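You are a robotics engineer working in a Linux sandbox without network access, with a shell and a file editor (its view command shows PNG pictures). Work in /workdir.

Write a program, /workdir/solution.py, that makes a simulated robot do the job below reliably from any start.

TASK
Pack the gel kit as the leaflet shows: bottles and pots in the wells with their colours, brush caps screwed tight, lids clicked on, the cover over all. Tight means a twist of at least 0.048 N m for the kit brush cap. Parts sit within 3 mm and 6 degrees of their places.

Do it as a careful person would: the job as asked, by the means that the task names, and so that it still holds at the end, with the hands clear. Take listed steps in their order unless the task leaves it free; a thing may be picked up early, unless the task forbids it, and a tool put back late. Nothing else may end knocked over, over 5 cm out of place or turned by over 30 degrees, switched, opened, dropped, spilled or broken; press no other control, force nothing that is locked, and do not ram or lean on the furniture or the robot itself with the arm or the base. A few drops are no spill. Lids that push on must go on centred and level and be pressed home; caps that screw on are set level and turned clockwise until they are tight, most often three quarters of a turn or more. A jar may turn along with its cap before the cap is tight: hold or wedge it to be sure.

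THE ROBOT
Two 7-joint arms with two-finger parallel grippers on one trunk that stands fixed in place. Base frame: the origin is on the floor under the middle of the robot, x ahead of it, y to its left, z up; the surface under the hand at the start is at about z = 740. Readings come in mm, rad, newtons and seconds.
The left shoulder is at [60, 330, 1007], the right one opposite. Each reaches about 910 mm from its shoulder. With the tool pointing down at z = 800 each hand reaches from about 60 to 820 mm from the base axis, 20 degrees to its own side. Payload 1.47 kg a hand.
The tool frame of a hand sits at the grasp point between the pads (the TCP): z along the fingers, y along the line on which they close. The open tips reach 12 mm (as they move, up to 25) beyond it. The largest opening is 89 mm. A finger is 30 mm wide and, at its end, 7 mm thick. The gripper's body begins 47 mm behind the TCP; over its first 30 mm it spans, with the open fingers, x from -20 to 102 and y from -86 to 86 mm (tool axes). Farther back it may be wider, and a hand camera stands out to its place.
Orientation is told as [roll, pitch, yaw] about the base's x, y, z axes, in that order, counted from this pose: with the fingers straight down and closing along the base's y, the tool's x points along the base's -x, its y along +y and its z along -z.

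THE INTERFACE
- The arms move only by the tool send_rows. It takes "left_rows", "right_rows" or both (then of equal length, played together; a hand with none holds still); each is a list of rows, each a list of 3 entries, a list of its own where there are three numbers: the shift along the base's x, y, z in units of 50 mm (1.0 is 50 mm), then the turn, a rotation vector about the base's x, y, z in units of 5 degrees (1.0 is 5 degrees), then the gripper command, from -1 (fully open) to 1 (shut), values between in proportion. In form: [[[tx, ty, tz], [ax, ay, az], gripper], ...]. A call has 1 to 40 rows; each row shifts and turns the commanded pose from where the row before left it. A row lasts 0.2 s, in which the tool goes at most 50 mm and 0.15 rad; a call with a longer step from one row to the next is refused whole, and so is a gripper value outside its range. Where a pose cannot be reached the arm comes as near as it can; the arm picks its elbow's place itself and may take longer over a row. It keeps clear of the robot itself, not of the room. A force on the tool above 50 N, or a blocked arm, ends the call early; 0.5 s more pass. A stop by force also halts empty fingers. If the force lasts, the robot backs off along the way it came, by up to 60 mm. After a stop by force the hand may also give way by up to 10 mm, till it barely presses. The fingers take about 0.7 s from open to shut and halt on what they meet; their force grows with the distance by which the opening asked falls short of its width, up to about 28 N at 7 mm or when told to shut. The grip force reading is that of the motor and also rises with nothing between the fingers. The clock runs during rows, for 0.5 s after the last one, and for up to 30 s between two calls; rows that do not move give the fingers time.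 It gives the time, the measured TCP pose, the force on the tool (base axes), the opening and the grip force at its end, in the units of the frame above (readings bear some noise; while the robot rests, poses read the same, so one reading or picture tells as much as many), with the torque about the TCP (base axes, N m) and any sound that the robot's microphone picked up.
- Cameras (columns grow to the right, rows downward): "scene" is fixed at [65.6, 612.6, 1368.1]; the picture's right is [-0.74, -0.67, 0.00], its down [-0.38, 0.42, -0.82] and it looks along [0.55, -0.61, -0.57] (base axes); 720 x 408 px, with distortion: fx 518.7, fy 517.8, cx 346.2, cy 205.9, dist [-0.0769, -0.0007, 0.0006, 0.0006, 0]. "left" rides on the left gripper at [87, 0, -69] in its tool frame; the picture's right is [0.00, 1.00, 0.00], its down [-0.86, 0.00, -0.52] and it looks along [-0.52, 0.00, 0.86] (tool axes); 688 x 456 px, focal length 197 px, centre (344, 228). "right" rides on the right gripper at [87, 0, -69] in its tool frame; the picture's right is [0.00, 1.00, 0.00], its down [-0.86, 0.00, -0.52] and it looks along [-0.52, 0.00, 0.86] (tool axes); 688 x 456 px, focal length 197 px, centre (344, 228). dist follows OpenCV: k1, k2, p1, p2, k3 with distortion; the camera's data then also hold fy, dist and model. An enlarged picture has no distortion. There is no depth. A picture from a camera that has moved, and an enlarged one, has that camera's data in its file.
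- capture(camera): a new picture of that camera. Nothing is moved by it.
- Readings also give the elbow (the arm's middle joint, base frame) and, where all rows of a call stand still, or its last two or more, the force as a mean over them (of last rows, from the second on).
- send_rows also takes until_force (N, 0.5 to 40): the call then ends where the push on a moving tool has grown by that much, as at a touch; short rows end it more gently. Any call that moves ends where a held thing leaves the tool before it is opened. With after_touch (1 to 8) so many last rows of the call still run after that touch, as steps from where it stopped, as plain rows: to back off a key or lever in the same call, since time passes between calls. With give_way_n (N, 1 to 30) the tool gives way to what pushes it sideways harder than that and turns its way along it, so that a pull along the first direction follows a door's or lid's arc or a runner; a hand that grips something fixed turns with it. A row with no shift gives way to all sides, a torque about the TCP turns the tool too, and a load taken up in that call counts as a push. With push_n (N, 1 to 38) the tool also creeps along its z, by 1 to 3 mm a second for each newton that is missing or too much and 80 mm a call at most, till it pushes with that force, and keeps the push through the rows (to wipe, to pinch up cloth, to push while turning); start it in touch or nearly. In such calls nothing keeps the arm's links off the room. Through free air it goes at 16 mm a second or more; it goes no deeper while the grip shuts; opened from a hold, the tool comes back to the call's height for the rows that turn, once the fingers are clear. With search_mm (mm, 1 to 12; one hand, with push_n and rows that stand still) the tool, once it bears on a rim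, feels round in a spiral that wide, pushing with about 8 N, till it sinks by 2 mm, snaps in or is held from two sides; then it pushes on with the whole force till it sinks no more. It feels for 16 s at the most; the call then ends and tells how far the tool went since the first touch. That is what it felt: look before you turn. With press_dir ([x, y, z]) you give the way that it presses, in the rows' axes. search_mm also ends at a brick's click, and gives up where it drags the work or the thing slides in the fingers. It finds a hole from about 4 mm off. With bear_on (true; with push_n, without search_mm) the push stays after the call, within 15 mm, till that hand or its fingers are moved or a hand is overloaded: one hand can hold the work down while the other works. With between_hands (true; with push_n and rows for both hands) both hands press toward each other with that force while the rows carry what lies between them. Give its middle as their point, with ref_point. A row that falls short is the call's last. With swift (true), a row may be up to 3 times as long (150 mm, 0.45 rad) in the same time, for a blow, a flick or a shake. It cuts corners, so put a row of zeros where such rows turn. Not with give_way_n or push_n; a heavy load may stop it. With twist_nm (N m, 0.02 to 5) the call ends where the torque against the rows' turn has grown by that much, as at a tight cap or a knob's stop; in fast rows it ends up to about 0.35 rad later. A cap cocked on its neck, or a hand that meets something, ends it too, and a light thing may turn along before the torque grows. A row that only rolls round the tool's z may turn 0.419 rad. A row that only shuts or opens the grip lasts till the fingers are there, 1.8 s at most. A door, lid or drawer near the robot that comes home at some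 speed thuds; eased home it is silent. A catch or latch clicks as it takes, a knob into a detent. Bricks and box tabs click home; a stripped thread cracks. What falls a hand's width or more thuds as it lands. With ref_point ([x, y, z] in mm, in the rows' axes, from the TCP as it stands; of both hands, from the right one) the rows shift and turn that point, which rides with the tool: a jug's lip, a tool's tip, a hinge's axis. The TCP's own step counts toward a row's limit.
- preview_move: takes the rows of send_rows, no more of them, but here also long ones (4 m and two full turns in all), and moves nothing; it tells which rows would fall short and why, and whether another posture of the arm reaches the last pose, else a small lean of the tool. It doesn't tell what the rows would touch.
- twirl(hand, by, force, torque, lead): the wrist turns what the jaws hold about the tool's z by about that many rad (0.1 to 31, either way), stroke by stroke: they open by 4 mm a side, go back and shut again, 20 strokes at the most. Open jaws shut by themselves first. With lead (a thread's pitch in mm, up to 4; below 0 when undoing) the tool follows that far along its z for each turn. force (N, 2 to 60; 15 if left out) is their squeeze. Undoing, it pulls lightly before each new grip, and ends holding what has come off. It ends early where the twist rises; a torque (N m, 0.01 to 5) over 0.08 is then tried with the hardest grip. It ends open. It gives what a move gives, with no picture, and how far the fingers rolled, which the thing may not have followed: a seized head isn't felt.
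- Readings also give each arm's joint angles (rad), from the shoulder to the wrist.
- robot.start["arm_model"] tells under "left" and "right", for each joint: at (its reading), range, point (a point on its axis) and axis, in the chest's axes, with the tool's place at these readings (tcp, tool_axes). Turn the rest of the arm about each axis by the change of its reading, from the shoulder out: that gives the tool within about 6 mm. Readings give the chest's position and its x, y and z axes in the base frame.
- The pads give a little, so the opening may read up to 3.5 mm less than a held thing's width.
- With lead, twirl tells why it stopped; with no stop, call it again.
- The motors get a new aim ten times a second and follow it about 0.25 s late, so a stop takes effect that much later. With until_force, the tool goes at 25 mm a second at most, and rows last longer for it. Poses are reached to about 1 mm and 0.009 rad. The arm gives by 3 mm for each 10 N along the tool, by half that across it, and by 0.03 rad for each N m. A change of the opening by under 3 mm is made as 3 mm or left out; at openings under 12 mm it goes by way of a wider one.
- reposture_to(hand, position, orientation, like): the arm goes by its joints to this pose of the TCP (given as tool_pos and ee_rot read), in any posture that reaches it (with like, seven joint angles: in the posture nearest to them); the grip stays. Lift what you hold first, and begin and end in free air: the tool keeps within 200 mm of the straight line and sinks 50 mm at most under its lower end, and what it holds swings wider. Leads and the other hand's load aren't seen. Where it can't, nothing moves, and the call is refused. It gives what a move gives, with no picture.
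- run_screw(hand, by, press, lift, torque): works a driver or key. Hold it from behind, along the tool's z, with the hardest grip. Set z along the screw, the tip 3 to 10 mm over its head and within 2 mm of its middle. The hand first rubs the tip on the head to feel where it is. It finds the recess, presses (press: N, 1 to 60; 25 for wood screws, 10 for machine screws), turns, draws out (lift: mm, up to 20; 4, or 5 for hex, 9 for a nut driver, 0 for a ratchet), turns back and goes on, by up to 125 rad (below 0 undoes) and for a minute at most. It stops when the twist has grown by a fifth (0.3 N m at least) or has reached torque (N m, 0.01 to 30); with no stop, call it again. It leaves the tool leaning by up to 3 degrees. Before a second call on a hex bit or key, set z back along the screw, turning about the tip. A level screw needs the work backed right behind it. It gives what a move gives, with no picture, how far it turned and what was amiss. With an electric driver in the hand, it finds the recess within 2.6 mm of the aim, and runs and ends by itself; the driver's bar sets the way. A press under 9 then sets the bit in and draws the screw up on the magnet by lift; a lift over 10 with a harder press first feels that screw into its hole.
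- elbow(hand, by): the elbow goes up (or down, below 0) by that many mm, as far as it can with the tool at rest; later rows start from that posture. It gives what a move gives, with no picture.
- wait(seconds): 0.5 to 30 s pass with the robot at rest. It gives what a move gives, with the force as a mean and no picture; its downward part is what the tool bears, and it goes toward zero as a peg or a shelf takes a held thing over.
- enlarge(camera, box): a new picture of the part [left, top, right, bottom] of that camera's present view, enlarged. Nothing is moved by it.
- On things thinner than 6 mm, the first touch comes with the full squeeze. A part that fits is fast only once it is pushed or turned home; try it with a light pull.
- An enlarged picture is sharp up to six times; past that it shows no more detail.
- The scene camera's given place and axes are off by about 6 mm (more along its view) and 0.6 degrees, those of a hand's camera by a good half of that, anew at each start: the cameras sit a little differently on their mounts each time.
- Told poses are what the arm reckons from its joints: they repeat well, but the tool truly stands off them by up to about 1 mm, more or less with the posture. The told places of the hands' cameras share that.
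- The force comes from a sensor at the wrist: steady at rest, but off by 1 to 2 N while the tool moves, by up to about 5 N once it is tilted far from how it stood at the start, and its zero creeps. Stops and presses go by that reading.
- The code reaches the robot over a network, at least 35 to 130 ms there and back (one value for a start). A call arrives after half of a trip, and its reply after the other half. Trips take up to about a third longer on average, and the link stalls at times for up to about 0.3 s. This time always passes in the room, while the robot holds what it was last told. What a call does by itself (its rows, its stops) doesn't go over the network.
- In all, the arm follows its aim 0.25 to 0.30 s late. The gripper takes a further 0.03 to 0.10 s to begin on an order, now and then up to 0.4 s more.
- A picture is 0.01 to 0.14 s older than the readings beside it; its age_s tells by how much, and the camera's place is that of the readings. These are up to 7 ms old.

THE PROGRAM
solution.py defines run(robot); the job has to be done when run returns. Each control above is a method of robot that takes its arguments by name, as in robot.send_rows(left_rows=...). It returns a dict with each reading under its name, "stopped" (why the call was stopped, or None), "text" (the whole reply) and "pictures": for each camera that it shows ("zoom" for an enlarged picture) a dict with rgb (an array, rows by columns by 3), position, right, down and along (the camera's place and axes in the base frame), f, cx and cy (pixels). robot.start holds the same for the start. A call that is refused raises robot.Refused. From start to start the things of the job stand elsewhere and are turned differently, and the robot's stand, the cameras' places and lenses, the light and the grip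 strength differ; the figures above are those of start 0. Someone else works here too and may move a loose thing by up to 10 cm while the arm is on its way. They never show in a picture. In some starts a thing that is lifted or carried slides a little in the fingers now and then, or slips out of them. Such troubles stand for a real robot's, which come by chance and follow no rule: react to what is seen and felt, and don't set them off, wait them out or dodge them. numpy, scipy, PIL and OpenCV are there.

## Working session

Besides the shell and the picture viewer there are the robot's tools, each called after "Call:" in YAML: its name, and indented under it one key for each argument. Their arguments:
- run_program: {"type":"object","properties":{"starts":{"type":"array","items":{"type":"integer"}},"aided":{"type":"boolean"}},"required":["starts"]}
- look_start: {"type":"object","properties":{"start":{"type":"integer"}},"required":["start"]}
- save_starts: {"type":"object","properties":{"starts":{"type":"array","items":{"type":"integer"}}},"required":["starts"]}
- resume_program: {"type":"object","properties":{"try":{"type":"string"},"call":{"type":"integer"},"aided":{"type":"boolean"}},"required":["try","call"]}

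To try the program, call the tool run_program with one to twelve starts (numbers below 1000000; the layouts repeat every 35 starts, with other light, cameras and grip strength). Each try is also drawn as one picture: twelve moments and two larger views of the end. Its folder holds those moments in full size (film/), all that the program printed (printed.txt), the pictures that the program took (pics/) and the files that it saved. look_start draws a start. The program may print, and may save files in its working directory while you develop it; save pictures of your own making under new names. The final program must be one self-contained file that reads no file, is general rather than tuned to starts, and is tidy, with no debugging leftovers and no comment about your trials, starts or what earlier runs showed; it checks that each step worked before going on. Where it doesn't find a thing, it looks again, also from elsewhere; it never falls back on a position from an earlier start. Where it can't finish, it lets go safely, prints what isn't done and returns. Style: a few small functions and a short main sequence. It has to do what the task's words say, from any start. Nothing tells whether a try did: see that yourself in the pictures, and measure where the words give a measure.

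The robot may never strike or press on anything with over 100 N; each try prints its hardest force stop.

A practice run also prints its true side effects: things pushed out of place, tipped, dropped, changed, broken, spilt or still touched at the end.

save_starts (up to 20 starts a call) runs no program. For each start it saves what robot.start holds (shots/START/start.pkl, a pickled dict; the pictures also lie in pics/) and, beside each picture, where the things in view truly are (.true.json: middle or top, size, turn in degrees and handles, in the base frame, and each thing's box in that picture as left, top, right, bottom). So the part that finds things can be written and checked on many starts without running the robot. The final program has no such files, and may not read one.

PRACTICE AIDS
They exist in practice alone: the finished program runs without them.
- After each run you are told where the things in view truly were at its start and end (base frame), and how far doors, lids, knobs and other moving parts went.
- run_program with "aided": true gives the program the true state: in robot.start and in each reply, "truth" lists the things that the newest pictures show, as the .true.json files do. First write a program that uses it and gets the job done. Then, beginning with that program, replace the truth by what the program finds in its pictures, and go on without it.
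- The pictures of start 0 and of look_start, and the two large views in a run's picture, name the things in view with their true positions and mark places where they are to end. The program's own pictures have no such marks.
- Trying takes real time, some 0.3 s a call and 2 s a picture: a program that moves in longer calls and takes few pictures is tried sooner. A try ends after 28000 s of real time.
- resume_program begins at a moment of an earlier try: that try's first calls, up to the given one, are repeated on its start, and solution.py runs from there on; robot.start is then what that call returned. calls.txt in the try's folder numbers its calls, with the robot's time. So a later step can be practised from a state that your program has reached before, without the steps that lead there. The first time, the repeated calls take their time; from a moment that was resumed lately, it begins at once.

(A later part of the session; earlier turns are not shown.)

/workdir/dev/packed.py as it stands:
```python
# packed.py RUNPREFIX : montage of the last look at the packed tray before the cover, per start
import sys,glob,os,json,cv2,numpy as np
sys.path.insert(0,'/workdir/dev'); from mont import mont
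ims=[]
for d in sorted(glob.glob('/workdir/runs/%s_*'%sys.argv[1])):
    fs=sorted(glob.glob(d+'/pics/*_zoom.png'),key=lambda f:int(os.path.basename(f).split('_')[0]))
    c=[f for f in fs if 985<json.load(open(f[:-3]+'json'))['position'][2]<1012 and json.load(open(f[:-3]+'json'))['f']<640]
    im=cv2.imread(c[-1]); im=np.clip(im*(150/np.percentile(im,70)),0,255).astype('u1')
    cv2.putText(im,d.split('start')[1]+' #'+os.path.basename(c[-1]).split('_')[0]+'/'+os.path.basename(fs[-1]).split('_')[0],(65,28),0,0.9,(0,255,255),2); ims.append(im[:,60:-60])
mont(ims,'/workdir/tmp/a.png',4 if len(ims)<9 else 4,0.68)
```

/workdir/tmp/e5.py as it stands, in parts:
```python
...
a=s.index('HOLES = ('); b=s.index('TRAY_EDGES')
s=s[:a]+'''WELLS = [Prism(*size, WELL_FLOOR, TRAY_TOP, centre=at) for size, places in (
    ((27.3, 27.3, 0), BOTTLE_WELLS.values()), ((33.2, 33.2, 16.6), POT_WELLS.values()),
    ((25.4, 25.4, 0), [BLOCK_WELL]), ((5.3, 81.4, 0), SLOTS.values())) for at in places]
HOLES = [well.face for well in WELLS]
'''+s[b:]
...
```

View /workdir/tmp/a.png

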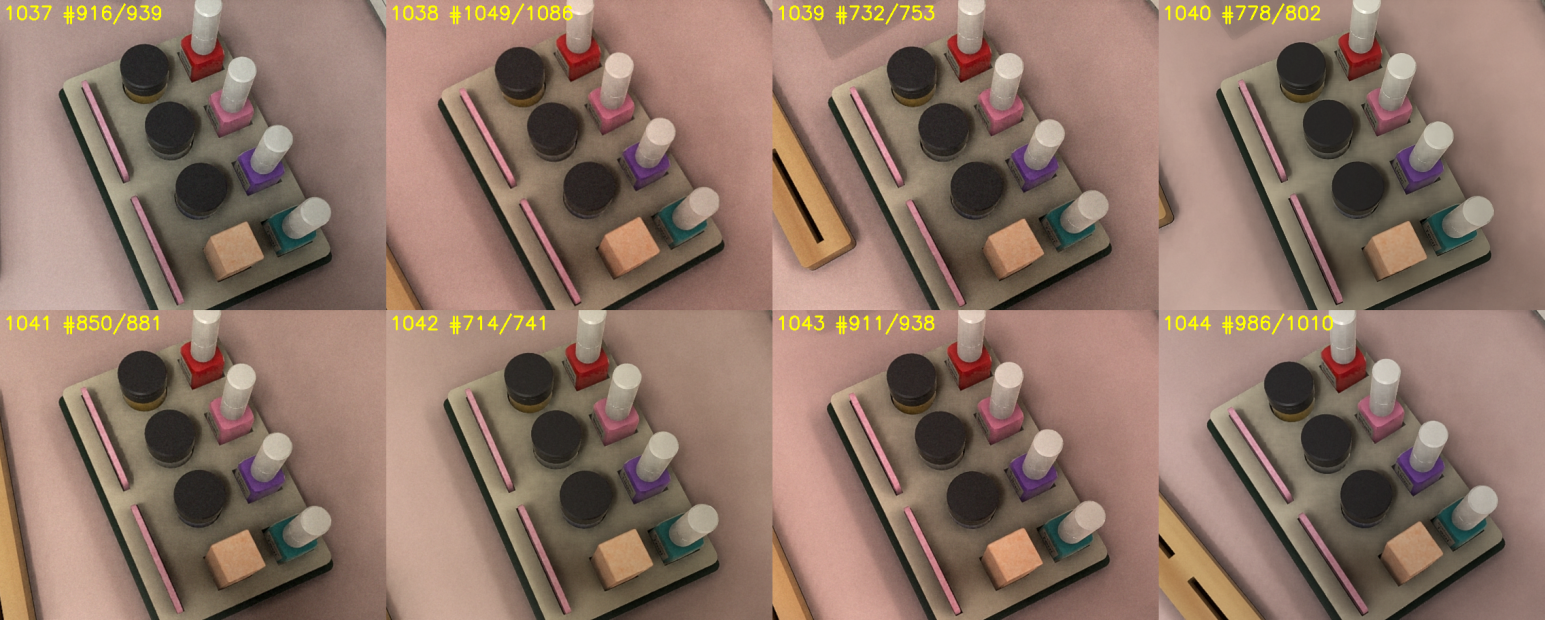

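Call:
run_program:
  starts: [1045,1046,1047,1048,1049,1050,1051,1052]

```text
start 1045: the program ran to its end; ended at 1163 s after 739 calls; force stops 0; side effects: none; picture: runs/043_start1045/film.png
truly, at the start (base frame, mm): red kit bottle middle [424.0, 70.0, 760.0], turned -45.0 degrees; pink kit bottle middle [588.0, 102.0, 760.0], turned 39.0 degrees; purple kit bottle middle [679.0, -12.0, 760.0], turned 131.0 degrees; teal kit bottle middle [399.0, 179.0, 760.0], turned 148.0 degrees; gold glitter pot middle [575.0, -193.0, 755.0], turned -95.0 degrees; silver glitter pot middle [536.0, -243.0, 755.0], turned 92.0 degrees; blue glitter pot middle [337.0, -255.0, 755.0], turned 23.0 degrees; buffing block middle [386.0, -411.0, 768.0], turned 14.0 degrees; mini emery board middle [341.0, 20.0, 757.0], turned -94.0 degrees; mini emery board middle [334.0, -84.0, 757.0], turned -94.0 degrees; clear kit cover middle [602.0, 286.0, 786.0], turned -98.0 degrees; kit brush cap middle [422.0, -55.0, 749.0], turned 143.0 degrees; kit brush cap middle [492.0, -242.0, 749.0], turned 180.0 degrees; kit brush cap middle [422.0, -106.0, 749.0], turned 159.0 degrees; kit brush cap middle [679.0, -176.0, 749.0], turned 160.0 degrees; pot lid middle [744.0, -294.0, 745.0], turned 178.0 degrees
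truly, at the end (base frame, mm): red kit bottle middle [571.0, 22.0, 772.0], turned -90.0 degrees; pink kit bottle middle [570.0, -26.0, 772.0], turned -90.0 degrees; purple kit bottle middle [570.0, -75.0, 772.0], turned -91.0 degrees; teal kit bottle middle [570.0, -123.0, 772.0], turned -91.0 degrees; gold glitter pot middle [524.0, 22.0, 767.0], turned -111.0 degrees; silver glitter pot middle [525.0, -26.0, 767.0], turned 78.0 degrees; blue glitter pot middle [525.0, -74.0, 767.0], turned 7.0 degrees; buffing block middle [525.0, -122.0, 779.0], turned 0.0 degrees; mini emery board middle [483.0, -97.0, 765.0], turned -90.0 degrees; mini emery board middle [482.0, -2.0, 765.0], turned -90.0 degrees; clear kit cover middle [531.0, -51.0, 798.0], turned 90.0 degrees; kit brush cap middle [571.0, 22.0, 787.0], turned 43.0 degrees; kit brush cap middle [570.0, -123.0, 787.0], turned 31.0 degrees; kit brush cap middle [570.0, -26.0, 787.0], turned 35.0 degrees; kit brush cap middle [570.0, -75.0, 787.0], turned 22.0 degrees; pot lid middle [525.0, -26.0, 781.0], turned -137.0 degrees
cap on the pink bottle: the arm can't get there
The kit is packed.

start 1046: the program ran to its end; ended at 1436 s after 840 calls; force stops 0; side effects: none; picture: runs/043_start1046/film.png
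truly, at the start (base frame, mm): red kit bottle middle [574.0, 493.0, 760.0], turned -53.0 degrees; pink kit bottle middle [509.0, 370.0, 760.0], turned -121.0 degrees; purple kit bottle middle [399.0, 45.0, 760.0], turned -121.0 degrees; teal kit bottle middle [436.0, 303.0, 760.0], turned 141.0 degrees; gold glitter pot middle [548.0, -108.0, 755.0], turned 19.0 degrees; silver glitter pot middle [606.0, -390.0, 755.0], turned -76.0 degrees; blue glitter pot middle [478.0, -379.0, 755.0], turned -50.0 degrees; buffing block middle [477.0, -84.0, 768.0], turned 79.0 degrees; mini emery board middle [480.0, 154.0, 757.0], turned -96.0 degrees; mini emery board middle [469.0, 50.0, 757.0], turned -96.0 degrees; clear kit cover middle [793.0, 370.0, 786.0], turned 168.0 degrees; kit brush cap middle [528.0, -176.0, 749.0], turned -123.0 degrees; kit brush cap middle [431.0, -163.0, 749.0], turned 159.0 degrees; kit brush cap middle [747.0, -338.0, 749.0], turned -89.0 degrees; kit brush cap middle [874.0, -346.0, 749.0], turned -1.0 degrees; pot lid middle [765.0, -81.0, 745.0], turned -16.0 degrees
truly, at the end (base frame, mm): red kit bottle middle [671.0, 122.0, 772.0], turned -90.0 degrees; pink kit bottle middle [671.0, 74.0, 772.0], turned -90.0 degrees; purple kit bottle middle [671.0, 26.0, 772.0], turned -90.0 degrees; teal kit bottle middle [670.0, -22.0, 772.0], turned -90.0 degrees; gold glitter pot middle [625.0, 122.0, 767.0], turned 47.0 degrees; silver glitter pot middle [625.0, 74.0, 767.0], turned -63.0 degrees; blue glitter pot middle [625.0, 26.0, 767.0], turned -49.0 degrees; buffing block middle [625.0, -21.0, 779.0], turned 90.0 degrees; mini emery board middle [583.0, 3.0, 765.0], turned -90.0 degrees; mini emery board middle [583.0, 97.0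, 765.0], turned -90.0 degrees; clear kit cover middle [631.0, 50.0, 798.0], turned 90.0 degrees; kit brush cap middle [671.0, 74.0, 787.0], turned 50.0 degrees; kit brush cap middle [671.0, 122.0, 787.0], turned 65.0 degrees; kit brush cap middle [671.0, 26.0, 787.0], turned 95.0 degrees; kit brush cap middle [670.0, -22.0, 787.0], turned -17.0 degrees; pot lid middle [625.0, 26.0, 781.0], turned -44.0 degrees
silver pot: the fingers did not close on the part
The kit is packed.

start 1047: the program ran to its end; ended at 1336 s after 774 calls; force stops 0; side effects: none; picture: runs/043_start1047/film.png
truly, at the start (base frame, mm): red kit bottle middle [617.0, 201.0, 760.0], turned -117.0 degrees; pink kit bottle middle [402.0, 251.0, 760.0], turned 93.0 degrees; purple kit bottle middle [484.0, 296.0, 760.0], turned -131.0 degrees; teal kit bottle middle [514.0, 187.0, 760.0], turned 15.0 degrees; gold glitter pot middle [716.0, 121.0, 755.0], turned 36.0 degrees; silver glitter pot middle [514.0, -406.0, 755.0], turned -134.0 degrees; blue glitter pot middle [410.0, -237.0, 755.0], turned -126.0 degrees; buffing block middle [346.0, 23.0, 768.0], turned 148.0 degrees; mini emery board middle [415.0, 132.0, 757.0], turned -90.0 degrees; mini emery board middle [415.0, 28.0, 757.0], turned -90.0 degrees; clear kit cover middle [651.0, 393.0, 786.0], turned 90.0 degrees; kit brush cap middle [508.0, -127.0, 749.0], turned -159.0 degrees; kit brush cap middle [706.0, -82.0, 749.0], turned -110.0 degrees; kit brush cap middle [689.0, 46.0, 749.0], turned 176.0 degrees; kit brush cap middle [442.0, -322.0, 749.0], turned 108.0 degrees; pot lid middle [384.0, -171.0, 745.0], turned -125.0 degrees
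truly, at the end (base frame, mm): red kit bottle middle [621.0, 122.0, 772.0], turned -91.0 degrees; pink kit bottle middle [620.0, 74.0, 772.0], turned -91.0 degrees; purple kit bottle middle [621.0, 26.0, 772.0], turned -90.0 degrees; teal kit bottle middle [620.0, -22.0, 772.0], turned -90.0 degrees; gold glitter pot middle [575.0, 122.0, 767.0], turned 37.0 degrees; silver glitter pot middle [575.0, 74.0, 767.0], turned -118.0 degrees; blue glitter pot middle [575.0, 26.0, 767.0], turned -143.0 degrees; buffing block middle [575.0, -22.0, 779.0], turned 90.0 degrees; mini emery board middle [533.0, 2.0, 765.0], turned -90.0 degrees; mini emery board middle [533.0, 97.0, 765.0], turned -91.0 degrees; clear kit cover middle [581.0, 50.0, 798.0], turned -90.0 degrees; kit brush cap middle [621.0, 122.0, 787.0], turned 60.0 degrees; kit brush cap middle [621.0, 26.0, 787.0], turned 96.0 degrees; kit brush cap middle [620.0, 74.0, 787.0], turned 90.0 degrees; kit brush cap middle [620.0, -22.0, 787.0], turned 142.0 degrees; pot lid middle [575.0, 74.0, 781.0], turned -109.0 degrees
purple bottle: a part is not where it was seen
The kit is packed.

start 1048: the program ran to its end; ended at 1239 s after 744 calls; force stops 0; side effects: none; picture: runs/043_start1048/film.png
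truly, at the start (base frame, mm): red kit bottle middle [485.0, 454.0, 760.0], turned -147.0 degrees; pink kit bottle middle [507.0, 321.0, 760.0], turned -137.0 degrees; purple kit bottle middle [481.0, 386.0, 760.0], turned -82.0 degrees; teal kit bottle middle [451.0, 307.0, 760.0], turned 103.0 degrees; gold glitter pot middle [615.0, -75.0, 755.0], turned 107.0 degrees; silver glitter pot middle [679.0, -312.0, 755.0], turned -52.0 degrees; blue glitter pot middle [496.0, -41.0, 755.0], turned -158.0 degrees; buffing block middle [554.0, -59.0, 768.0], turned -158.0 degrees; mini emery board middle [467.0, 165.0, 757.0], turned -102.0 degrees; mini emery board middle [445.0, 64.0, 757.0], turned -102.0 degrees; clear kit cover middle [639.0, 391.0, 786.0], turned 96.0 degrees; kit brush cap middle [759.0, 154.0, 749.0], turned 115.0 degrees; kit brush cap middle [561.0, -284.0, 749.0], turned -138.0 degrees; kit brush cap middle [759.0, 72.0, 749.0], turned -66.0 degrees; kit brush cap middle [650.0, -375.0, 749.0], turned -110.0 degrees; pot lid middle [786.0, -181.0, 745.0], turned 62.0 degrees
truly, at the end (base frame, mm): red kit bottle middle [670.0, 172.0, 772.0], turned -90.0 degrees; pink kit bottle middle [671.0, 124.0, 772.0], turned -91.0 degrees; purple kit bottle middle [670.0, 75.0, 772.0], turned -90.0 degrees; teal kit bottle middle [670.0, 28.0, 772.0], turned -90.0 degrees; gold glitter pot middle [625.0, 171.0, 767.0], turned 121.0 degrees; silver glitter pot middle [624.0, 124.0, 767.0], turned -53.0 degrees; blue glitter pot middle [624.0, 76.0, 767.0], turned -114.0 degrees; buffing block middle [624.0, 28.0, 779.0], turned -180.0 degrees; mini emery board middle [583.0, 53.0, 765.0], turned -90.0 degrees; mini emery board middle [582.0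, 146.0, 765.0], turned -89.0 degrees; clear kit cover middle [631.0, 100.0, 798.0], turned -90.0 degrees; kit brush cap middle [670.0, 28.0, 787.0], turned 82.0 degrees; kit brush cap middle [670.0, 172.0, 787.0], turned 95.0 degrees; kit brush cap middle [671.0, 124.0, 787.0], turned 36.0 degrees; kit brush cap middle [670.0, 75.0, 787.0], turned 96.0 degrees; pot lid middle [624.0, 76.0, 781.0], turned 33.0 degrees
The kit is packed.

start 1049: the program ran to its end; ended at 1287 s after 789 calls; force stops 0; side effects: none; picture: runs/043_start1049/film.png
truly, at the start (base frame, mm): red kit bottle middle [368.0, 311.0, 760.0], turned 138.0 degrees; pink kit bottle middle [462.0, 319.0, 760.0], turned -64.0 degrees; purple kit bottle middle [498.0, 378.0, 760.0], turned 8.0 degrees; teal kit bottle middle [529.0, 447.0, 760.0], turned 160.0 degrees; gold glitter pot middle [358.0, 96.0, 755.0], turned 171.0 degrees; silver glitter pot middle [464.0, -274.0, 755.0], turned 48.0 degrees; blue glitter pot middle [593.0, -331.0, 755.0], turned -163.0 degrees; buffing block middle [464.0, -48.0, 768.0], turned -77.0 degrees; mini emery board middle [446.0, 166.0, 757.0], turned -86.0 degrees; mini emery board middle [453.0, 62.0, 757.0], turned -86.0 degrees; clear kit cover middle [661.0, 338.0, 786.0], turned -72.0 degrees; kit brush cap middle [561.0, -254.0, 749.0], turned -143.0 degrees; kit brush cap middle [759.0, -58.0, 748.0], turned -11.0 degrees; kit brush cap middle [691.0, -57.0, 749.0], turned 156.0 degrees; kit brush cap middle [746.0, -225.0, 749.0], turned -48.0 degrees; pot lid middle [483.0, -202.0, 745.0], turned -8.0 degrees
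truly, at the end (base frame, mm): red kit bottle middle [621.0, 122.0, 772.0], turned -90.0 degrees; pink kit bottle middle [620.0, 74.0, 772.0], turned -90.0 degrees; purple kit bottle middle [620.0, 26.0, 772.0], turned -90.0 degrees; teal kit bottle middle [620.0, -22.0, 772.0], turned -90.0 degrees; gold glitter pot middle [575.0, 122.0, 767.0], turned -158.0 degrees; silver glitter pot middle [575.0, 74.0, 767.0], turned 36.0 degrees; blue glitter pot middle [575.0, 26.0, 767.0], turned -168.0 degrees; buffing block middle [575.0, -22.0, 779.0], turned -90.0 degrees; mini emery board middle [533.0, 2.0, 765.0], turned -89.0 degrees; mini emery board middle [533.0, 98.0, 765.0], turned -90.0 degrees; clear kit cover middle [580.0, 50.0, 798.0], turned -90.0 degrees; kit brush cap middle [621.0, 122.0, 787.0], turned 97.0 degrees; kit brush cap middle [620.0, 74.0, 787.0], turned 99.0 degrees; kit brush cap middle [620.0, 26.0, 787.0], turned 55.0 degrees; kit brush cap middle [620.0, -22.0, 787.0], turned -15.0 degrees; pot lid middle [575.0, 122.0, 781.0], turned -24.0 degrees
lid on the silver pot: the fingers did not close on the part
The kit is packed.

start 1050: the program ran to its end; ended at 1145 s after 744 calls; force stops 0; side effects: none; picture: runs/043_start1050/film.png
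truly, at the start (base frame, mm): red kit bottle middle [586.0, 329.0, 760.0], turned 0.0 degrees; pink kit bottle middle [539.0, 182.0, 760.0], turned -94.0 degrees; purple kit bottle middle [424.0, 214.0, 760.0], turned 140.0 degrees; teal kit bottle middle [426.0, 274.0, 760.0], turned -95.0 degrees; gold glitter pot middle [680.0, -462.0, 755.0], turned -138.0 degrees; silver glitter pot middle [433.0, -205.0, 755.0], turned 15.0 degrees; blue glitter pot middle [591.0, -265.0, 755.0], turned -81.0 degrees; buffing block middle [629.0, -339.0, 768.0], turned 86.0 degrees; mini emery board middle [506.0, 72.0, 757.0], turned -103.0 degrees; mini emery board middle [483.0, -29.0, 757.0], turned -103.0 degrees; clear kit cover middle [705.0, 276.0, 786.0], turned 101.0 degrees; kit brush cap middle [453.0, -395.0, 748.0], turned -172.0 degrees; kit brush cap middle [512.0, -217.0, 749.0], turned 120.0 degrees; kit brush cap middle [558.0, -423.0, 749.0], turned -44.0 degrees; kit brush cap middle [584.0, -179.0, 749.0], turned -155.0 degrees; pot lid middle [745.0, -86.0, 745.0], turned 34.0 degrees
truly, at the end (base frame, mm): red kit bottle middle [671.0, 72.0, 772.0], turned -90.0 degrees; pink kit bottle middle [671.0, 24.0, 772.0], turned -90.0 degrees; purple kit bottle middle [671.0, -24.0, 772.0], turned -90.0 degrees; teal kit bottle middle [670.0, -72.0, 772.0], turned -90.0 degrees; gold glitter pot middle [625.0, 72.0, 767.0], turned -107.0 degrees; silver glitter pot middle [624.0, 24.0, 767.0], turned -3.0 degrees; blue glitter pot middle [625.0, -24.0, 767.0], turned -81.0 degrees; buffing block middle [625.0, -72.0, 779.0], turned 90.0 degrees; mini emery board middle [583.0, -47.0, 765.0], turned -90.0 degrees; mini emery board middle [582.0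, 48.0, 765.0], turned -91.0 degrees; clear kit cover middle [629.0, 0.0, 798.0], turned 90.0 degrees; kit brush cap middle [671.0, -24.0, 787.0], turned -19.0 degrees; kit brush cap middle [671.0, 72.0, 787.0], turned 39.0 degrees; kit brush cap middle [670.0, -72.0, 787.0], turned 38.0 degrees; kit brush cap middle [671.0, 24.0, 787.0], turned 80.0 degrees; pot lid middle [625.0, -24.0, 781.0], turned -12.0 degrees
The kit is packed.

start 1051: the program ran to its end; ended at 1399 s after 819 calls; force stops 0; side effects: none; picture: runs/043_start1051/film.png
truly, at the start (base frame, mm): red kit bottle middle [607.0, 150.0, 760.0], turned -150.0 degrees; pink kit bottle middle [521.0, 307.0, 760.0], turned 67.0 degrees; purple kit bottle middle [525.0, 31.0, 760.0], turned 79.0 degrees; teal kit bottle middle [412.0, 102.0, 760.0], turned -101.0 degrees; gold glitter pot middle [449.0, -171.0, 755.0], turned 134.0 degrees; silver glitter pot middle [582.0, -208.0, 755.0], turned 37.0 degrees; blue glitter pot middle [606.0, -275.0, 755.0], turned -92.0 degrees; buffing block middle [632.0, -393.0, 768.0], turned 82.0 degrees; mini emery board middle [471.0, 132.0, 757.0], turned -90.0 degrees; mini emery board middle [471.0, 28.0, 757.0], turned -90.0 degrees; clear kit cover middle [680.0, 409.0, 786.0], turned -11.0 degrees; kit brush cap middle [784.0, -5.0, 749.0], turned -97.0 degrees; kit brush cap middle [481.0, -89.0, 749.0], turned 172.0 degrees; kit brush cap middle [522.0, -307.0, 749.0], turned -163.0 degrees; kit brush cap middle [766.0, -50.0, 749.0], turned -71.0 degrees; pot lid middle [747.0, -402.0, 745.0], turned -109.0 degrees
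truly, at the end (base frame, mm): red kit bottle middle [671.0, 71.0, 772.0], turned -90.0 degrees; pink kit bottle middle [671.0, 23.0, 772.0], turned -90.0 degrees; purple kit bottle middle [671.0, -25.0, 772.0], turned -90.0 degrees; teal kit bottle middle [670.0, -73.0, 772.0], turned -90.0 degrees; gold glitter pot middle [625.0, 72.0, 767.0], turned 137.0 degrees; silver glitter pot middle [624.0, 24.0, 767.0], turned 25.0 degrees; blue glitter pot middle [624.0, -25.0, 767.0], turned -90.0 degrees; buffing block middle [624.0, -72.0, 779.0], turned 90.0 degrees; mini emery board middle [583.0, -47.0, 765.0], turned -90.0 degrees; mini emery board middle [583.0, 47.0, 765.0], turned -90.0 degrees; clear kit cover middle [631.0, 0.0, 798.0], turned -90.0 degrees; kit brush cap middle [670.0, -73.0, 787.0], turned 42.0 degrees; kit brush cap middle [671.0, 71.0, 787.0], turned 44.0 degrees; kit brush cap middle [671.0, 23.0, 787.0], turned 81.0 degrees; kit brush cap middle [671.0, -25.0, 787.0], turned -10.0 degrees; pot lid middle [624.0, -25.0, 781.0], turned -67.0 degrees
cover: the part slipped out of the fingers
The kit is packed.

start 1052: the program ran to its end; ended at 1122 s after 700 calls; force stops 0; side effects: none; picture: runs/043_start1052/film.png
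truly, at the start (base frame, mm): red kit bottle middle [546.0, 138.0, 760.0], turned -75.0 degrees; pink kit bottle middle [479.0, 186.0, 760.0], turned 53.0 degrees; purple kit bottle middle [427.0, 169.0, 760.0], turned -131.0 degrees; teal kit bottle middle [522.0, 40.0, 760.0], turned 120.0 degrees; gold glitter pot middle [735.0, -45.0, 755.0], turned 96.0 degrees; silver glitter pot middle [542.0, -326.0, 755.0], turned -156.0 degrees; blue glitter pot middle [528.0, -225.0, 755.0], turned -125.0 degrees; buffing block middle [673.0, -199.0, 768.0], turned -7.0 degrees; mini emery board middle [434.0, 11.0, 757.0], turned -88.0 degrees; mini emery board middle [438.0, -93.0, 757.0], turned -88.0 degrees; clear kit cover middle [671.0, 297.0, 786.0], turned 87.0 degrees; kit brush cap middle [490.0, -280.0, 749.0], turned -95.0 degrees; kit brush cap middle [536.0, -81.0, 749.0], turned -137.0 degrees; kit brush cap middle [533.0, -154.0, 749.0], turned 179.0 degrees; kit brush cap middle [431.0, -215.0, 749.0], turned -175.0 degrees; pot lid middle [776.0, -193.0, 745.0], turned 43.0 degrees
truly, at the end (base frame, mm): red kit bottle middle [670.0, 22.0, 772.0], turned -90.0 degrees; pink kit bottle middle [670.0, -26.0, 772.0], turned -90.0 degrees; purple kit bottle middle [670.0, -74.0, 772.0], turned -90.0 degrees; teal kit bottle middle [670.0, -122.0, 772.0], turned -90.0 degrees; gold glitter pot middle [625.0, 22.0, 767.0], turned 79.0 degrees; silver glitter pot middle [624.0, -26.0, 767.0], turned -155.0 degrees; blue glitter pot middle [624.0, -74.0, 767.0], turned -140.0 degrees; buffing block middle [624.0, -122.0, 779.0], turned 0.0 degrees; mini emery board middle [582.0, -3.0, 765.0], turned -90.0 degrees; mini emery board middle [583.0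, -96.0, 765.0], turned -90.0 degrees; clear kit cover middle [631.0, -50.0, 798.0], turned 90.0 degrees; kit brush cap middle [670.0, -122.0, 787.0], turned 85.0 degrees; kit brush cap middle [670.0, -74.0, 787.0], turned -8.0 degrees; kit brush cap middle [670.0, 22.0, 787.0], turned 49.0 degrees; kit brush cap middle [670.0, -26.0, 787.0], turned -27.0 degrees; pot lid middle [624.0, -74.0, 781.0], turned 10.0 degrees
The kit is packed.
```

```bash
cd /workdir; python dev/packed.py 043; cmp solution.py runs/043_start1052/solution.py && echo same
```

```text
same
```

View /workdir/tmp/a.png

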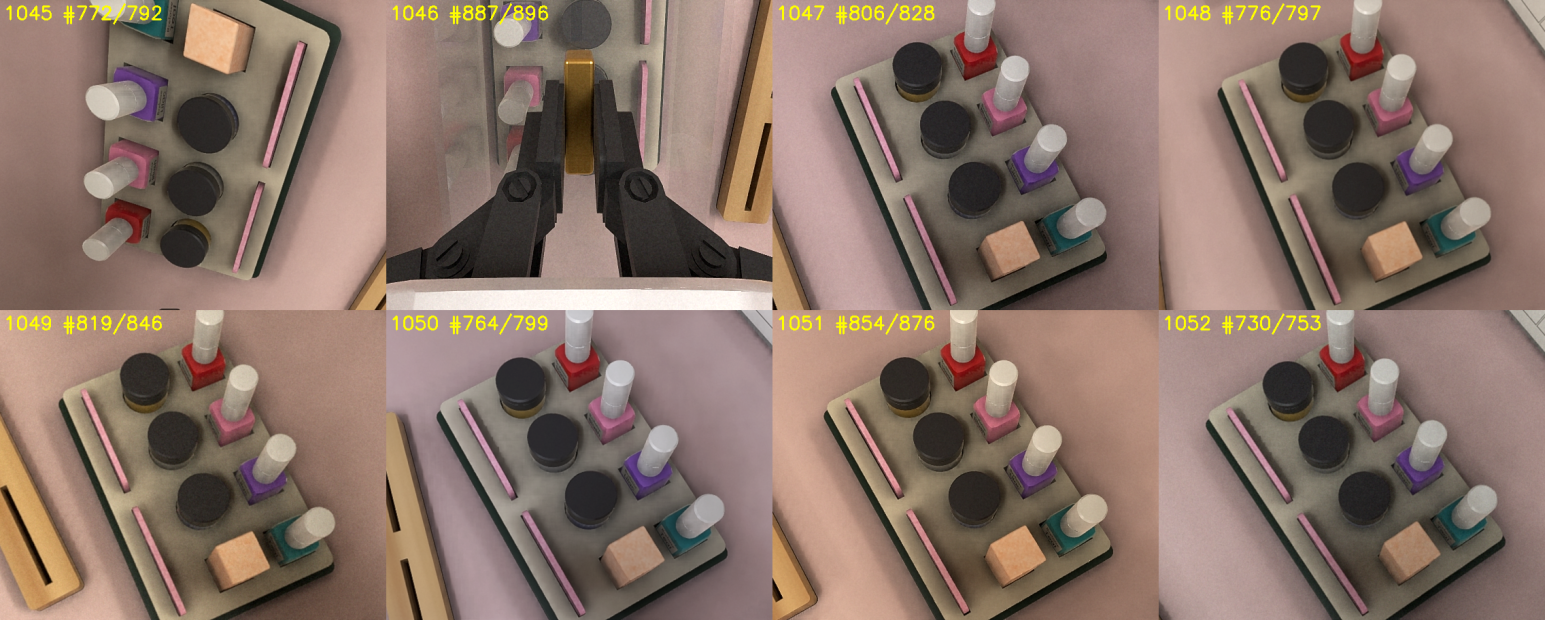

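```bash
cd /workdir; sed -i "s/im=cv2.imread(c\[-1\])/n=lambda f:int(os.path.basename(f).split('_')[0]); c=[f for f in c if n(f)<n(fs[-1])-16]; im=cv2.imread(c[-1])/" dev/packed.py; python dev/packed.py 043; python -c "
import cv2; im=cv2.imread('/workdir/tmp/a.png'); cv2.imwrite('/workdir/tmp/b.png',im[:im.shape[0]//2,:im.shape[1]//2])"
```

```text
(no output)
```

View /workdir/tmp/b.png

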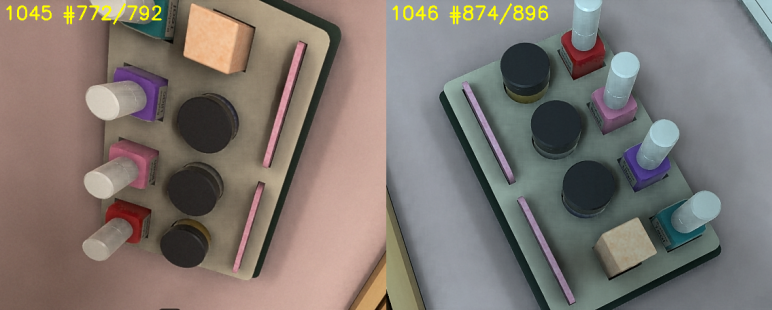

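Call:
run_program:
  starts: [1053,1054,1055,1056,1057,1058,1059,1060]

```text
start 1053: the program ran to its end; ended at 1378 s after 815 calls; force stops 0; side effects: none; picture: runs/044_start1053/film.png
truly, at the start (base frame, mm): red kit bottle middle [456.0, 102.0, 760.0], turned 27.0 degrees; pink kit bottle middle [571.0, 313.0, 760.0], turned 42.0 degrees; purple kit bottle middle [845.0, 232.0, 760.0], turned -175.0 degrees; teal kit bottle middle [781.0, 52.0, 760.0], turned 164.0 degrees; gold glitter pot middle [640.0, -435.0, 755.0], turned -167.0 degrees; silver glitter pot middle [579.0, 2.0, 755.0], turned 88.0 degrees; blue glitter pot middle [671.0, -243.0, 755.0], turned 39.0 degrees; buffing block middle [684.0, -185.0, 768.0], turned 93.0 degrees; mini emery board middle [515.0, 82.0, 757.0], turned -90.0 degrees; mini emery board middle [515.0, -22.0, 757.0], turned -90.0 degrees; clear kit cover middle [756.0, 393.0, 786.0], turned 176.0 degrees; kit brush cap middle [525.0, -297.0, 749.0], turned 166.0 degrees; kit brush cap middle [601.0, -225.0, 749.0], turned 139.0 degrees; kit brush cap middle [825.0, -33.0, 749.0], turned -54.0 degrees; kit brush cap middle [838.0, -151.0, 749.0], turned -95.0 degrees; pot lid middle [830.0, -245.0, 745.0], turned -70.0 degrees
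truly, at the end (base frame, mm): red kit bottle middle [720.0, 72.0, 772.0], turned -90.0 degrees; pink kit bottle middle [720.0, 24.0, 772.0], turned -90.0 degrees; purple kit bottle middle [720.0, -24.0, 772.0], turned -90.0 degrees; teal kit bottle middle [720.0, -72.0, 772.0], turned -90.0 degrees; gold glitter pot middle [675.0, 72.0, 767.0], turned -138.0 degrees; silver glitter pot middle [675.0, 24.0, 767.0], turned 120.0 degrees; blue glitter pot middle [674.0, -24.0, 767.0], turned 39.0 degrees; buffing block middle [674.0, -72.0, 779.0], turned 90.0 degrees; mini emery board middle [633.0, -47.0, 765.0], turned 90.0 degrees; mini emery board middle [633.0, 47.0, 765.0], turned -90.0 degrees; clear kit cover middle [680.0, 0.0, 798.0], turned 90.0 degrees; kit brush cap middle [720.0, 72.0, 787.0], turned 97.0 degrees; kit brush cap middle [720.0, 24.0, 787.0], turned 122.0 degrees; kit brush cap middle [720.0, -72.0, 787.0], turned 87.0 degrees; kit brush cap middle [720.0, -24.0, 787.0], turned 67.0 degrees; pot lid middle [674.0, -24.0, 781.0], turned -98.0 degrees
left emery board: the part slipped out of the fingers
The kit is packed.

start 1054: the program ran to its end; ended at 1310 s after 822 calls; force stops 0; side effects: none; picture: runs/044_start1054/film.png
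truly, at the start (base frame, mm): red kit bottle middle [610.0, 161.0, 760.0], turned 70.0 degrees; pink kit bottle middle [526.0, 98.0, 760.0], turned -123.0 degrees; purple kit bottle middle [488.0, 268.0, 760.0], turned 103.0 degrees; teal kit bottle middle [517.0, 197.0, 760.0], turned 0.0 degrees; gold glitter pot middle [441.0, -322.0, 755.0], turned -58.0 degrees; silver glitter pot middle [795.0, -110.0, 755.0], turned 162.0 degrees; blue glitter pot middle [512.0, -260.0, 755.0], turned 39.0 degrees; buffing block middle [526.0, -7.0, 768.0], turned -78.0 degrees; mini emery board middle [430.0, 17.0, 757.0], turned -79.0 degrees; mini emery board middle [450.0, -85.0, 757.0], turned -79.0 degrees; clear kit cover middle [644.0, 359.0, 786.0], turned -109.0 degrees; kit brush cap middle [653.0, -256.0, 749.0], turned 12.0 degrees; kit brush cap middle [793.0, -16.0, 749.0], turned 124.0 degrees; kit brush cap middle [812.0, -242.0, 749.0], turned 31.0 degrees; kit brush cap middle [636.0, -470.0, 749.0], turned -19.0 degrees; pot lid middle [757.0, 80.0, 745.0], turned -50.0 degrees
truly, at the end (base frame, mm): red kit bottle middle [671.0, 72.0, 772.0], turned -90.0 degrees; pink kit bottle middle [671.0, 24.0, 772.0], turned -90.0 degrees; purple kit bottle middle [670.0, -24.0, 772.0], turned -90.0 degrees; teal kit bottle middle [671.0, -72.0, 772.0], turned -90.0 degrees; gold glitter pot middle [624.0, 72.0, 767.0], turned -43.0 degrees; silver glitter pot middle [625.0, 24.0, 767.0], turned 145.0 degrees; blue glitter pot middle [624.0, -24.0, 767.0], turned 22.0 degrees; buffing block middle [625.0, -72.0, 779.0], turned -90.0 degrees; mini emery board middle [583.0, 47.0, 765.0], turned -90.0 degrees; mini emery board middle [583.0, -47.0, 765.0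], turned -90.0 degrees; clear kit cover middle [631.0, 0.0, 798.0], turned 90.0 degrees; kit brush cap middle [671.0, 72.0, 787.0], turned 88.0 degrees; kit brush cap middle [671.0, -72.0, 787.0], turned -21.0 degrees; kit brush cap middle [670.0, -24.0, 787.0], turned 129.0 degrees; kit brush cap middle [671.0, 24.0, 787.0], turned 90.0 degrees; pot lid middle [624.0, -24.0, 781.0], turned -48.0 degrees
purple bottle: the fingers did not close on the part
The kit is packed.

start 1055: the program ran to its end; ended at 1271 s after 787 calls; force stops 0; side effects: none; picture: runs/044_start1055/film.png
truly, at the start (base frame, mm): red kit bottle middle [391.0, 304.0, 760.0], turned -106.0 degrees; pink kit bottle middle [476.0, 183.0, 760.0], turned -25.0 degrees; purple kit bottle middle [474.0, 286.0, 760.0], turned 177.0 degrees; teal kit bottle middle [373.0, 36.0, 760.0], turned 110.0 degrees; gold glitter pot middle [707.0, -25.0, 755.0], turned -96.0 degrees; silver glitter pot middle [443.0, -262.0, 755.0], turned -164.0 degrees; blue glitter pot middle [747.0, -188.0, 755.0], turned -6.0 degrees; buffing block middle [385.0, -424.0, 768.0], turned 56.0 degrees; mini emery board middle [453.0, 59.0, 757.0], turned -96.0 degrees; mini emery board middle [442.0, -44.0, 757.0], turned -96.0 degrees; clear kit cover middle [632.0, 142.0, 786.0], turned -14.0 degrees; kit brush cap middle [403.0, -382.0, 749.0], turned -101.0 degrees; kit brush cap middle [768.0, -54.0, 749.0], turned 11.0 degrees; kit brush cap middle [697.0, -114.0, 749.0], turned 48.0 degrees; kit brush cap middle [676.0, -194.0, 749.0], turned 173.0 degrees; pot lid middle [536.0, -564.0, 745.0], turned 68.0 degrees
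truly, at the end (base frame, mm): red kit bottle middle [620.0, -28.0, 772.0], turned -91.0 degrees; pink kit bottle middle [620.0, -76.0, 772.0], turned -90.0 degrees; purple kit bottle middle [620.0, -124.0, 772.0], turned -90.0 degrees; teal kit bottle middle [620.0, -172.0, 772.0], turned -90.0 degrees; gold glitter pot middle [574.0, -28.0, 767.0], turned -108.0 degrees; silver glitter pot middle [574.0, -76.0, 767.0], turned -176.0 degrees; blue glitter pot middle [575.0, -123.0, 767.0], turned -22.0 degrees; buffing block middle [575.0, -172.0, 779.0], turned 90.0 degrees; mini emery board middle [533.0, -147.0, 765.0], turned -90.0 degrees; mini emery board middle [533.0, -52.0, 765.0], turned -90.0 degrees; clear kit cover middle [581.0, -100.0, 798.0], turned -90.0 degrees; kit brush cap middle [620.0, -172.0, 787.0], turned 110.0 degrees; kit brush cap middle [620.0, -124.0, 787.0], turned 66.0 degrees; kit brush cap middle [620.0, -76.0, 787.0], turned 146.0 degrees; kit brush cap middle [620.0, -28.0, 787.0], turned -57.0 degrees; pot lid middle [574.0, -76.0, 781.0], turned 142.0 degrees
cap on the red bottle: the fingers did not close on the part
The kit is packed.

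start 1056: the program ran to its end; ended at 1417 s after 836 calls; force stops 0; side effects: none; picture: runs/044_start1056/film.png
truly, at the start (base frame, mm): red kit bottle middle [551.0, 429.0, 760.0], turned 68.0 degrees; pink kit bottle middle [471.0, 436.0, 760.0], turned 22.0 degrees; purple kit bottle middle [744.0, 8.0, 760.0], turned -29.0 degrees; teal kit bottle middle [519.0, 80.0, 760.0], turned -29.0 degrees; gold glitter pot middle [525.0, -59.0, 755.0], turned 31.0 degrees; silver glitter pot middle [490.0, -201.0, 755.0], turned 137.0 degrees; blue glitter pot middle [498.0, -404.0, 755.0], turned -79.0 degrees; buffing block middle [488.0, -114.0, 768.0], turned 38.0 degrees; mini emery board middle [465.0, 82.0, 757.0], turned -90.0 degrees; mini emery board middle [465.0, -22.0, 757.0], turned -90.0 degrees; clear kit cover middle [615.0, 256.0, 786.0], turned -72.0 degrees; kit brush cap middle [904.0, -225.0, 749.0], turned 43.0 degrees; kit brush cap middle [664.0, -166.0, 749.0], turned 4.0 degrees; kit brush cap middle [548.0, -267.0, 749.0], turned 159.0 degrees; kit brush cap middle [780.0, -177.0, 749.0], turned 159.0 degrees; pot lid middle [468.0, -323.0, 745.0], turned -138.0 degrees
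truly, at the end (base frame, mm): red kit bottle middle [671.0, 72.0, 772.0], turned -90.0 degrees; pink kit bottle middle [670.0, 24.0, 772.0], turned -90.0 degrees; purple kit bottle middle [671.0, -24.0, 772.0], turned -91.0 degrees; teal kit bottle middle [671.0, -73.0, 772.0], turned -90.0 degrees; gold glitter pot middle [624.0, 72.0, 767.0], turned 46.0 degrees; silver glitter pot middle [625.0, 24.0, 767.0], turned 122.0 degrees; blue glitter pot middle [624.0, -24.0, 767.0], turned -63.0 degrees; buffing block middle [625.0, -72.0, 779.0], turned 0.0 degrees; mini emery board middle [583.0, 47.0, 765.0], turned -90.0 degrees; mini emery board middle [583.0, -47.0, 765.0], turned -90.0 degrees; clear kit cover middle [630.0, 0.0, 798.0], turned -90.0 degrees; kit brush cap middle [671.0, -73.0, 787.0], turned 39.0 degrees; kit brush cap middle [671.0, -24.0, 787.0], turned -20.0 degrees; kit brush cap middle [671.0, 72.0, 787.0], turned 127.0 degrees; kit brush cap middle [670.0, 24.0, 787.0], turned 42.0 degrees; pot lid middle [625.0, 24.0, 781.0], turned -90.0 degrees
red bottle: a part is not where it was seen
The kit is packed.

start 1057: the program ran to its end; ended at 1251 s after 822 calls; force stops 0; side effects: none; picture: runs/044_start1057/film.png
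truly, at the start (base frame, mm): red kit bottle middle [658.0, 376.0, 760.0], turned 66.0 degrees; pink kit bottle middle [571.0, 129.0, 760.0], turned -45.0 degrees; purple kit bottle middle [611.0, -221.0, 760.0], turned 70.0 degrees; teal kit bottle middle [421.0, 271.0, 760.0], turned -55.0 degrees; gold glitter pot middle [643.0, -461.0, 755.0], turned -113.0 degrees; silver glitter pot middle [614.0, -369.0, 755.0], turned -133.0 degrees; blue glitter pot middle [633.0, -281.0, 755.0], turned 116.0 degrees; buffing block middle [450.0, -334.0, 768.0], turned 143.0 degrees; mini emery board middle [448.0, -51.0, 757.0], turned -89.0 degrees; mini emery board middle [450.0, -155.0, 757.0], turned -89.0 degrees; clear kit cover middle [716.0, 209.0, 786.0], turned 80.0 degrees; kit brush cap middle [568.0, -480.0, 749.0], turned -109.0 degrees; kit brush cap middle [746.0, -171.0, 749.0], turned -171.0 degrees; kit brush cap middle [459.0, -272.0, 749.0], turned -179.0 degrees; kit brush cap middle [706.0, -199.0, 749.0], turned -16.0 degrees; pot lid middle [895.0, -305.0, 745.0], turned -101.0 degrees
truly, at the end (base frame, mm): red kit bottle middle [670.0, 22.0, 772.0], turned -90.0 degrees; pink kit bottle middle [670.0, -26.0, 772.0], turned -90.0 degrees; purple kit bottle middle [670.0, -74.0, 772.0], turned -91.0 degrees; teal kit bottle middle [670.0, -122.0, 772.0], turned -90.0 degrees; gold glitter pot middle [624.0, 23.0, 767.0], turned -83.0 degrees; silver glitter pot middle [623.0, -26.0, 767.0], turned -131.0 degrees; blue glitter pot middle [624.0, -74.0, 767.0], turned 113.0 degrees; buffing block middle [625.0, -122.0, 779.0], turned 180.0 degrees; mini emery board middle [582.0, -2.0, 765.0], turned -90.0 degrees; mini emery board middle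 [583.0, -96.0, 765.0], turned -90.0 degrees; clear kit cover middle [630.0, -51.0, 798.0], turned 90.0 degrees; kit brush cap middle [670.0, -26.0, 787.0], turned 81.0 degrees; kit brush cap middle [670.0, -122.0, 787.0], turned -9.0 degrees; kit brush cap middle [670.0, 22.0, 787.0], turned 38.0 degrees; kit brush cap middle [670.0, -74.0, 787.0], turned -32.0 degrees; pot lid middle [624.0, -74.0, 781.0], turned -147.0 degrees
The kit is packed.

start 1058: the program ran to its end; ended at 1347 s after 836 calls; force stops 0; side effects: none; picture: runs/044_start1058/film.png
truly, at the start (base frame, mm): red kit bottle middle [627.0, -52.0, 760.0], turned 42.0 degrees; pink kit bottle middle [623.0, 33.0, 760.0], turned -98.0 degrees; purple kit bottle middle [544.0, 155.0, 760.0], turned -55.0 degrees; teal kit bottle middle [615.0, 166.0, 760.0], turned 82.0 degrees; gold glitter pot middle [603.0, -441.0, 755.0], turned -30.0 degrees; silver glitter pot middle [749.0, -334.0, 755.0], turned 16.0 degrees; blue glitter pot middle [858.0, -18.0, 755.0], turned -54.0 degrees; buffing block middle [613.0, -153.0, 768.0], turned 70.0 degrees; mini emery board middle [558.0, 17.0, 757.0], turned -91.0 degrees; mini emery board middle [557.0, -87.0, 757.0], turned -91.0 degrees; clear kit cover middle [743.0, 197.0, 786.0], turned -105.0 degrees; kit brush cap middle [565.0, -311.0, 749.0], turned -156.0 degrees; kit brush cap middle [731.0, -233.0, 749.0], turned -70.0 degrees; kit brush cap middle [863.0, -136.0, 749.0], turned 100.0 degrees; kit brush cap middle [914.0, -361.0, 749.0], turned -39.0 degrees; pot lid middle [598.0, -222.0, 745.0], turned -108.0 degrees
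truly, at the end (base frame, mm): red kit bottle middle [770.0, 22.0, 772.0], turned -91.0 degrees; pink kit bottle middle [771.0, -26.0, 772.0], turned -90.0 degrees; purple kit bottle middle [771.0, -74.0, 772.0], turned -90.0 degrees; teal kit bottle middle [770.0, -122.0, 772.0], turned -90.0 degrees; gold glitter pot middle [725.0, 22.0, 767.0], turned -48.0 degrees; silver glitter pot middle [725.0, -26.0, 767.0], turned 14.0 degrees; blue glitter pot middle [725.0, -74.0, 767.0], turned -41.0 degrees; buffing block middle [724.0, -121.0, 779.0], turned 90.0 degrees; mini emery board middle [683.0, -97.0, 765.0], turned -90.0 degrees; mini emery board middle [683.0, -2.0, 765.0], turned -90.0 degrees; clear kit cover middle [731.0, -50.0, 798.0], turned -90.0 degrees; kit brush cap middle [770.0, 22.0, 787.0], turned 17.0 degrees; kit brush cap middle [771.0, -74.0, 787.0], turned 78.0 degrees; kit brush cap middle [770.0, -122.0, 787.0], turned 67.0 degrees; kit brush cap middle [771.0, -26.0, 787.0], turned 38.0 degrees; pot lid middle [725.0, -26.0, 781.0], turned 158.0 degrees
The kit is packed.

start 1059: the program ran to its end; ended at 1489 s after 911 calls; force stops 0; side effects: none; picture: runs/044_start1059/film.png
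truly, at the start (base frame, mm): red kit bottle middle [552.0, 364.0, 760.0], turned 82.0 degrees; pink kit bottle middle [534.0, 273.0, 760.0], turned 55.0 degrees; purple kit bottle middle [472.0, 252.0, 760.0], turned 63.0 degrees; teal kit bottle middle [566.0, 459.0, 760.0], turned -35.0 degrees; gold glitter pot middle [509.0, -279.0, 755.0], turned 111.0 degrees; silver glitter pot middle [607.0, -322.0, 755.0], turned -44.0 degrees; blue glitter pot middle [725.0, -405.0, 755.0], turned 81.0 degrees; buffing block middle [478.0, 101.0, 768.0], turned -143.0 degrees; mini emery board middle [543.0, 163.0, 757.0], turned -86.0 degrees; mini emery board middle [549.0, 60.0, 757.0], turned -86.0 degrees; clear kit cover middle [671.0, 281.0, 786.0], turned 90.0 degrees; kit brush cap middle [831.0, -51.0, 749.0], turned -23.0 degrees; kit brush cap middle [517.0, -177.0, 749.0], turned -102.0 degrees; kit brush cap middle [752.0, -93.0, 749.0], turned -102.0 degrees; kit brush cap middle [682.0, -206.0, 749.0], turned -126.0 degrees; pot lid middle [549.0, -104.0, 745.0], turned -130.0 degrees
truly, at the end (base frame, mm): red kit bottle middle [721.0, 122.0, 772.0], turned -90.0 degrees; pink kit bottle middle [721.0, 74.0, 772.0], turned -90.0 degrees; purple kit bottle middle [720.0, 25.0, 772.0], turned -90.0 degrees; teal kit bottle middle [720.0, -22.0, 772.0], turned -90.0 degrees; gold glitter pot middle [675.0, 121.0, 767.0], turned -177.0 degrees; silver glitter pot middle [674.0, 74.0, 767.0], turned -44.0 degrees; blue glitter pot middle [675.0, 26.0, 767.0], turned 94.0 degrees; buffing block middle [674.0, -22.0, 779.0], turned -90.0 degrees; mini emery board middle [633.0, 2.0, 765.0], turned -90.0 degrees; mini emery board middle [633.0, 98.0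, 765.0], turned -90.0 degrees; clear kit cover middle [680.0, 49.0, 798.0], turned 90.0 degrees; kit brush cap middle [720.0, -22.0, 787.0], turned 32.0 degrees; kit brush cap middle [721.0, 122.0, 787.0], turned 39.0 degrees; kit brush cap middle [720.0, 25.0, 787.0], turned 85.0 degrees; kit brush cap middle [721.0, 74.0, 787.0], turned 79.0 degrees; pot lid middle [674.0, 74.0, 781.0], turned -121.0 degrees
gold pot: the part slipped out of the fingers
lid on the silver pot: the part slipped out of the fingers
The kit is packed.

start 1060: the program ran to its end; ended at 1207 s after 752 calls; force stops 0; side effects: none; picture: runs/044_start1060/film.png
truly, at the start (base frame, mm): red kit bottle middle [302.0, 268.0, 760.0], turned -65.0 degrees; pink kit bottle middle [609.0, 545.0, 760.0], turned 37.0 degrees; purple kit bottle middle [268.0, 384.0, 760.0], turned -16.0 degrees; teal kit bottle middle [339.0, 429.0, 760.0], turned 114.0 degrees; gold glitter pot middle [277.0, -56.0, 755.0], turned 35.0 degrees; silver glitter pot middle [457.0, -94.0, 755.0], turned -125.0 degrees; blue glitter pot middle [605.0, 188.0, 755.0], turned 116.0 degrees; buffing block middle [465.0, -8.0, 768.0], turned -44.0 degrees; mini emery board middle [272.0, 141.0, 757.0], turned -87.0 degrees; mini emery board middle [278.0, 37.0, 757.0], turned -87.0 degrees; clear kit cover middle [462.0, 396.0, 786.0], turned -85.0 degrees; kit brush cap middle [576.0, -285.0, 749.0], turned 23.0 degrees; kit brush cap middle [743.0, -225.0, 749.0], turned -65.0 degrees; kit brush cap middle [400.0, -188.0, 749.0], turned 143.0 degrees; kit brush cap middle [635.0, 4.0, 749.0], turned -69.0 degrees; pot lid middle [648.0, 118.0, 745.0], turned 22.0 degrees
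truly, at the end (base frame, mm): red kit bottle middle [521.0, 222.0, 772.0], turned -90.0 degrees; pink kit bottle middle [520.0, 174.0, 772.0], turned -91.0 degrees; purple kit bottle middle [520.0, 126.0, 772.0], turned -91.0 degrees; teal kit bottle middle [520.0, 78.0, 772.0], turned -90.0 degrees; gold glitter pot middle [474.0, 222.0, 767.0], turned 80.0 degrees; silver glitter pot middle [476.0, 174.0, 767.0], turned -79.0 degrees; blue glitter pot middle [474.0, 126.0, 767.0], turned 132.0 degrees; buffing block middle [475.0, 78.0, 779.0], turned 0.0 degrees; mini emery board middle [433.0, 103.0, 765.0], turned -90.0 degrees; mini emery board middle [433.0, 196.0, 765.0], turned -90.0 degrees; clear kit cover middle [480.0, 150.0, 798.0], turned 90.0 degrees; kit brush cap middle [520.0, 78.0, 787.0], turned 148.0 degrees; kit brush cap middle [520.0, 126.0, 787.0], turned 107.0 degrees; kit brush cap middle [521.0, 222.0, 787.0], turned 56.0 degrees; kit brush cap middle [520.0, 174.0, 787.0], turned 8.0 degrees; pot lid middle [474.0, 222.0, 781.0], turned 37.0 degrees
teal bottle: the arm can't get there
The kit is packed.
```

```bash
cd /workdir; python dev/packed.py 044; cmp solution.py runs/044_start1060/solution.py && echo same; cat runs/04[234]_*/printed.txt | sed 's/^[^:]*: //' | sort | uniq -c; echo; grep -l slipped runs/04[234]_*/printed.txt | wc -l
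```

```text
same
     24 The kit is packed.
      3 a part is not where it was seen
      3 the arm can't get there
      5 the fingers did not close on the part
      1 the lid was turned over and has to be found again
     12 the part slipped out of the fingers

7
```

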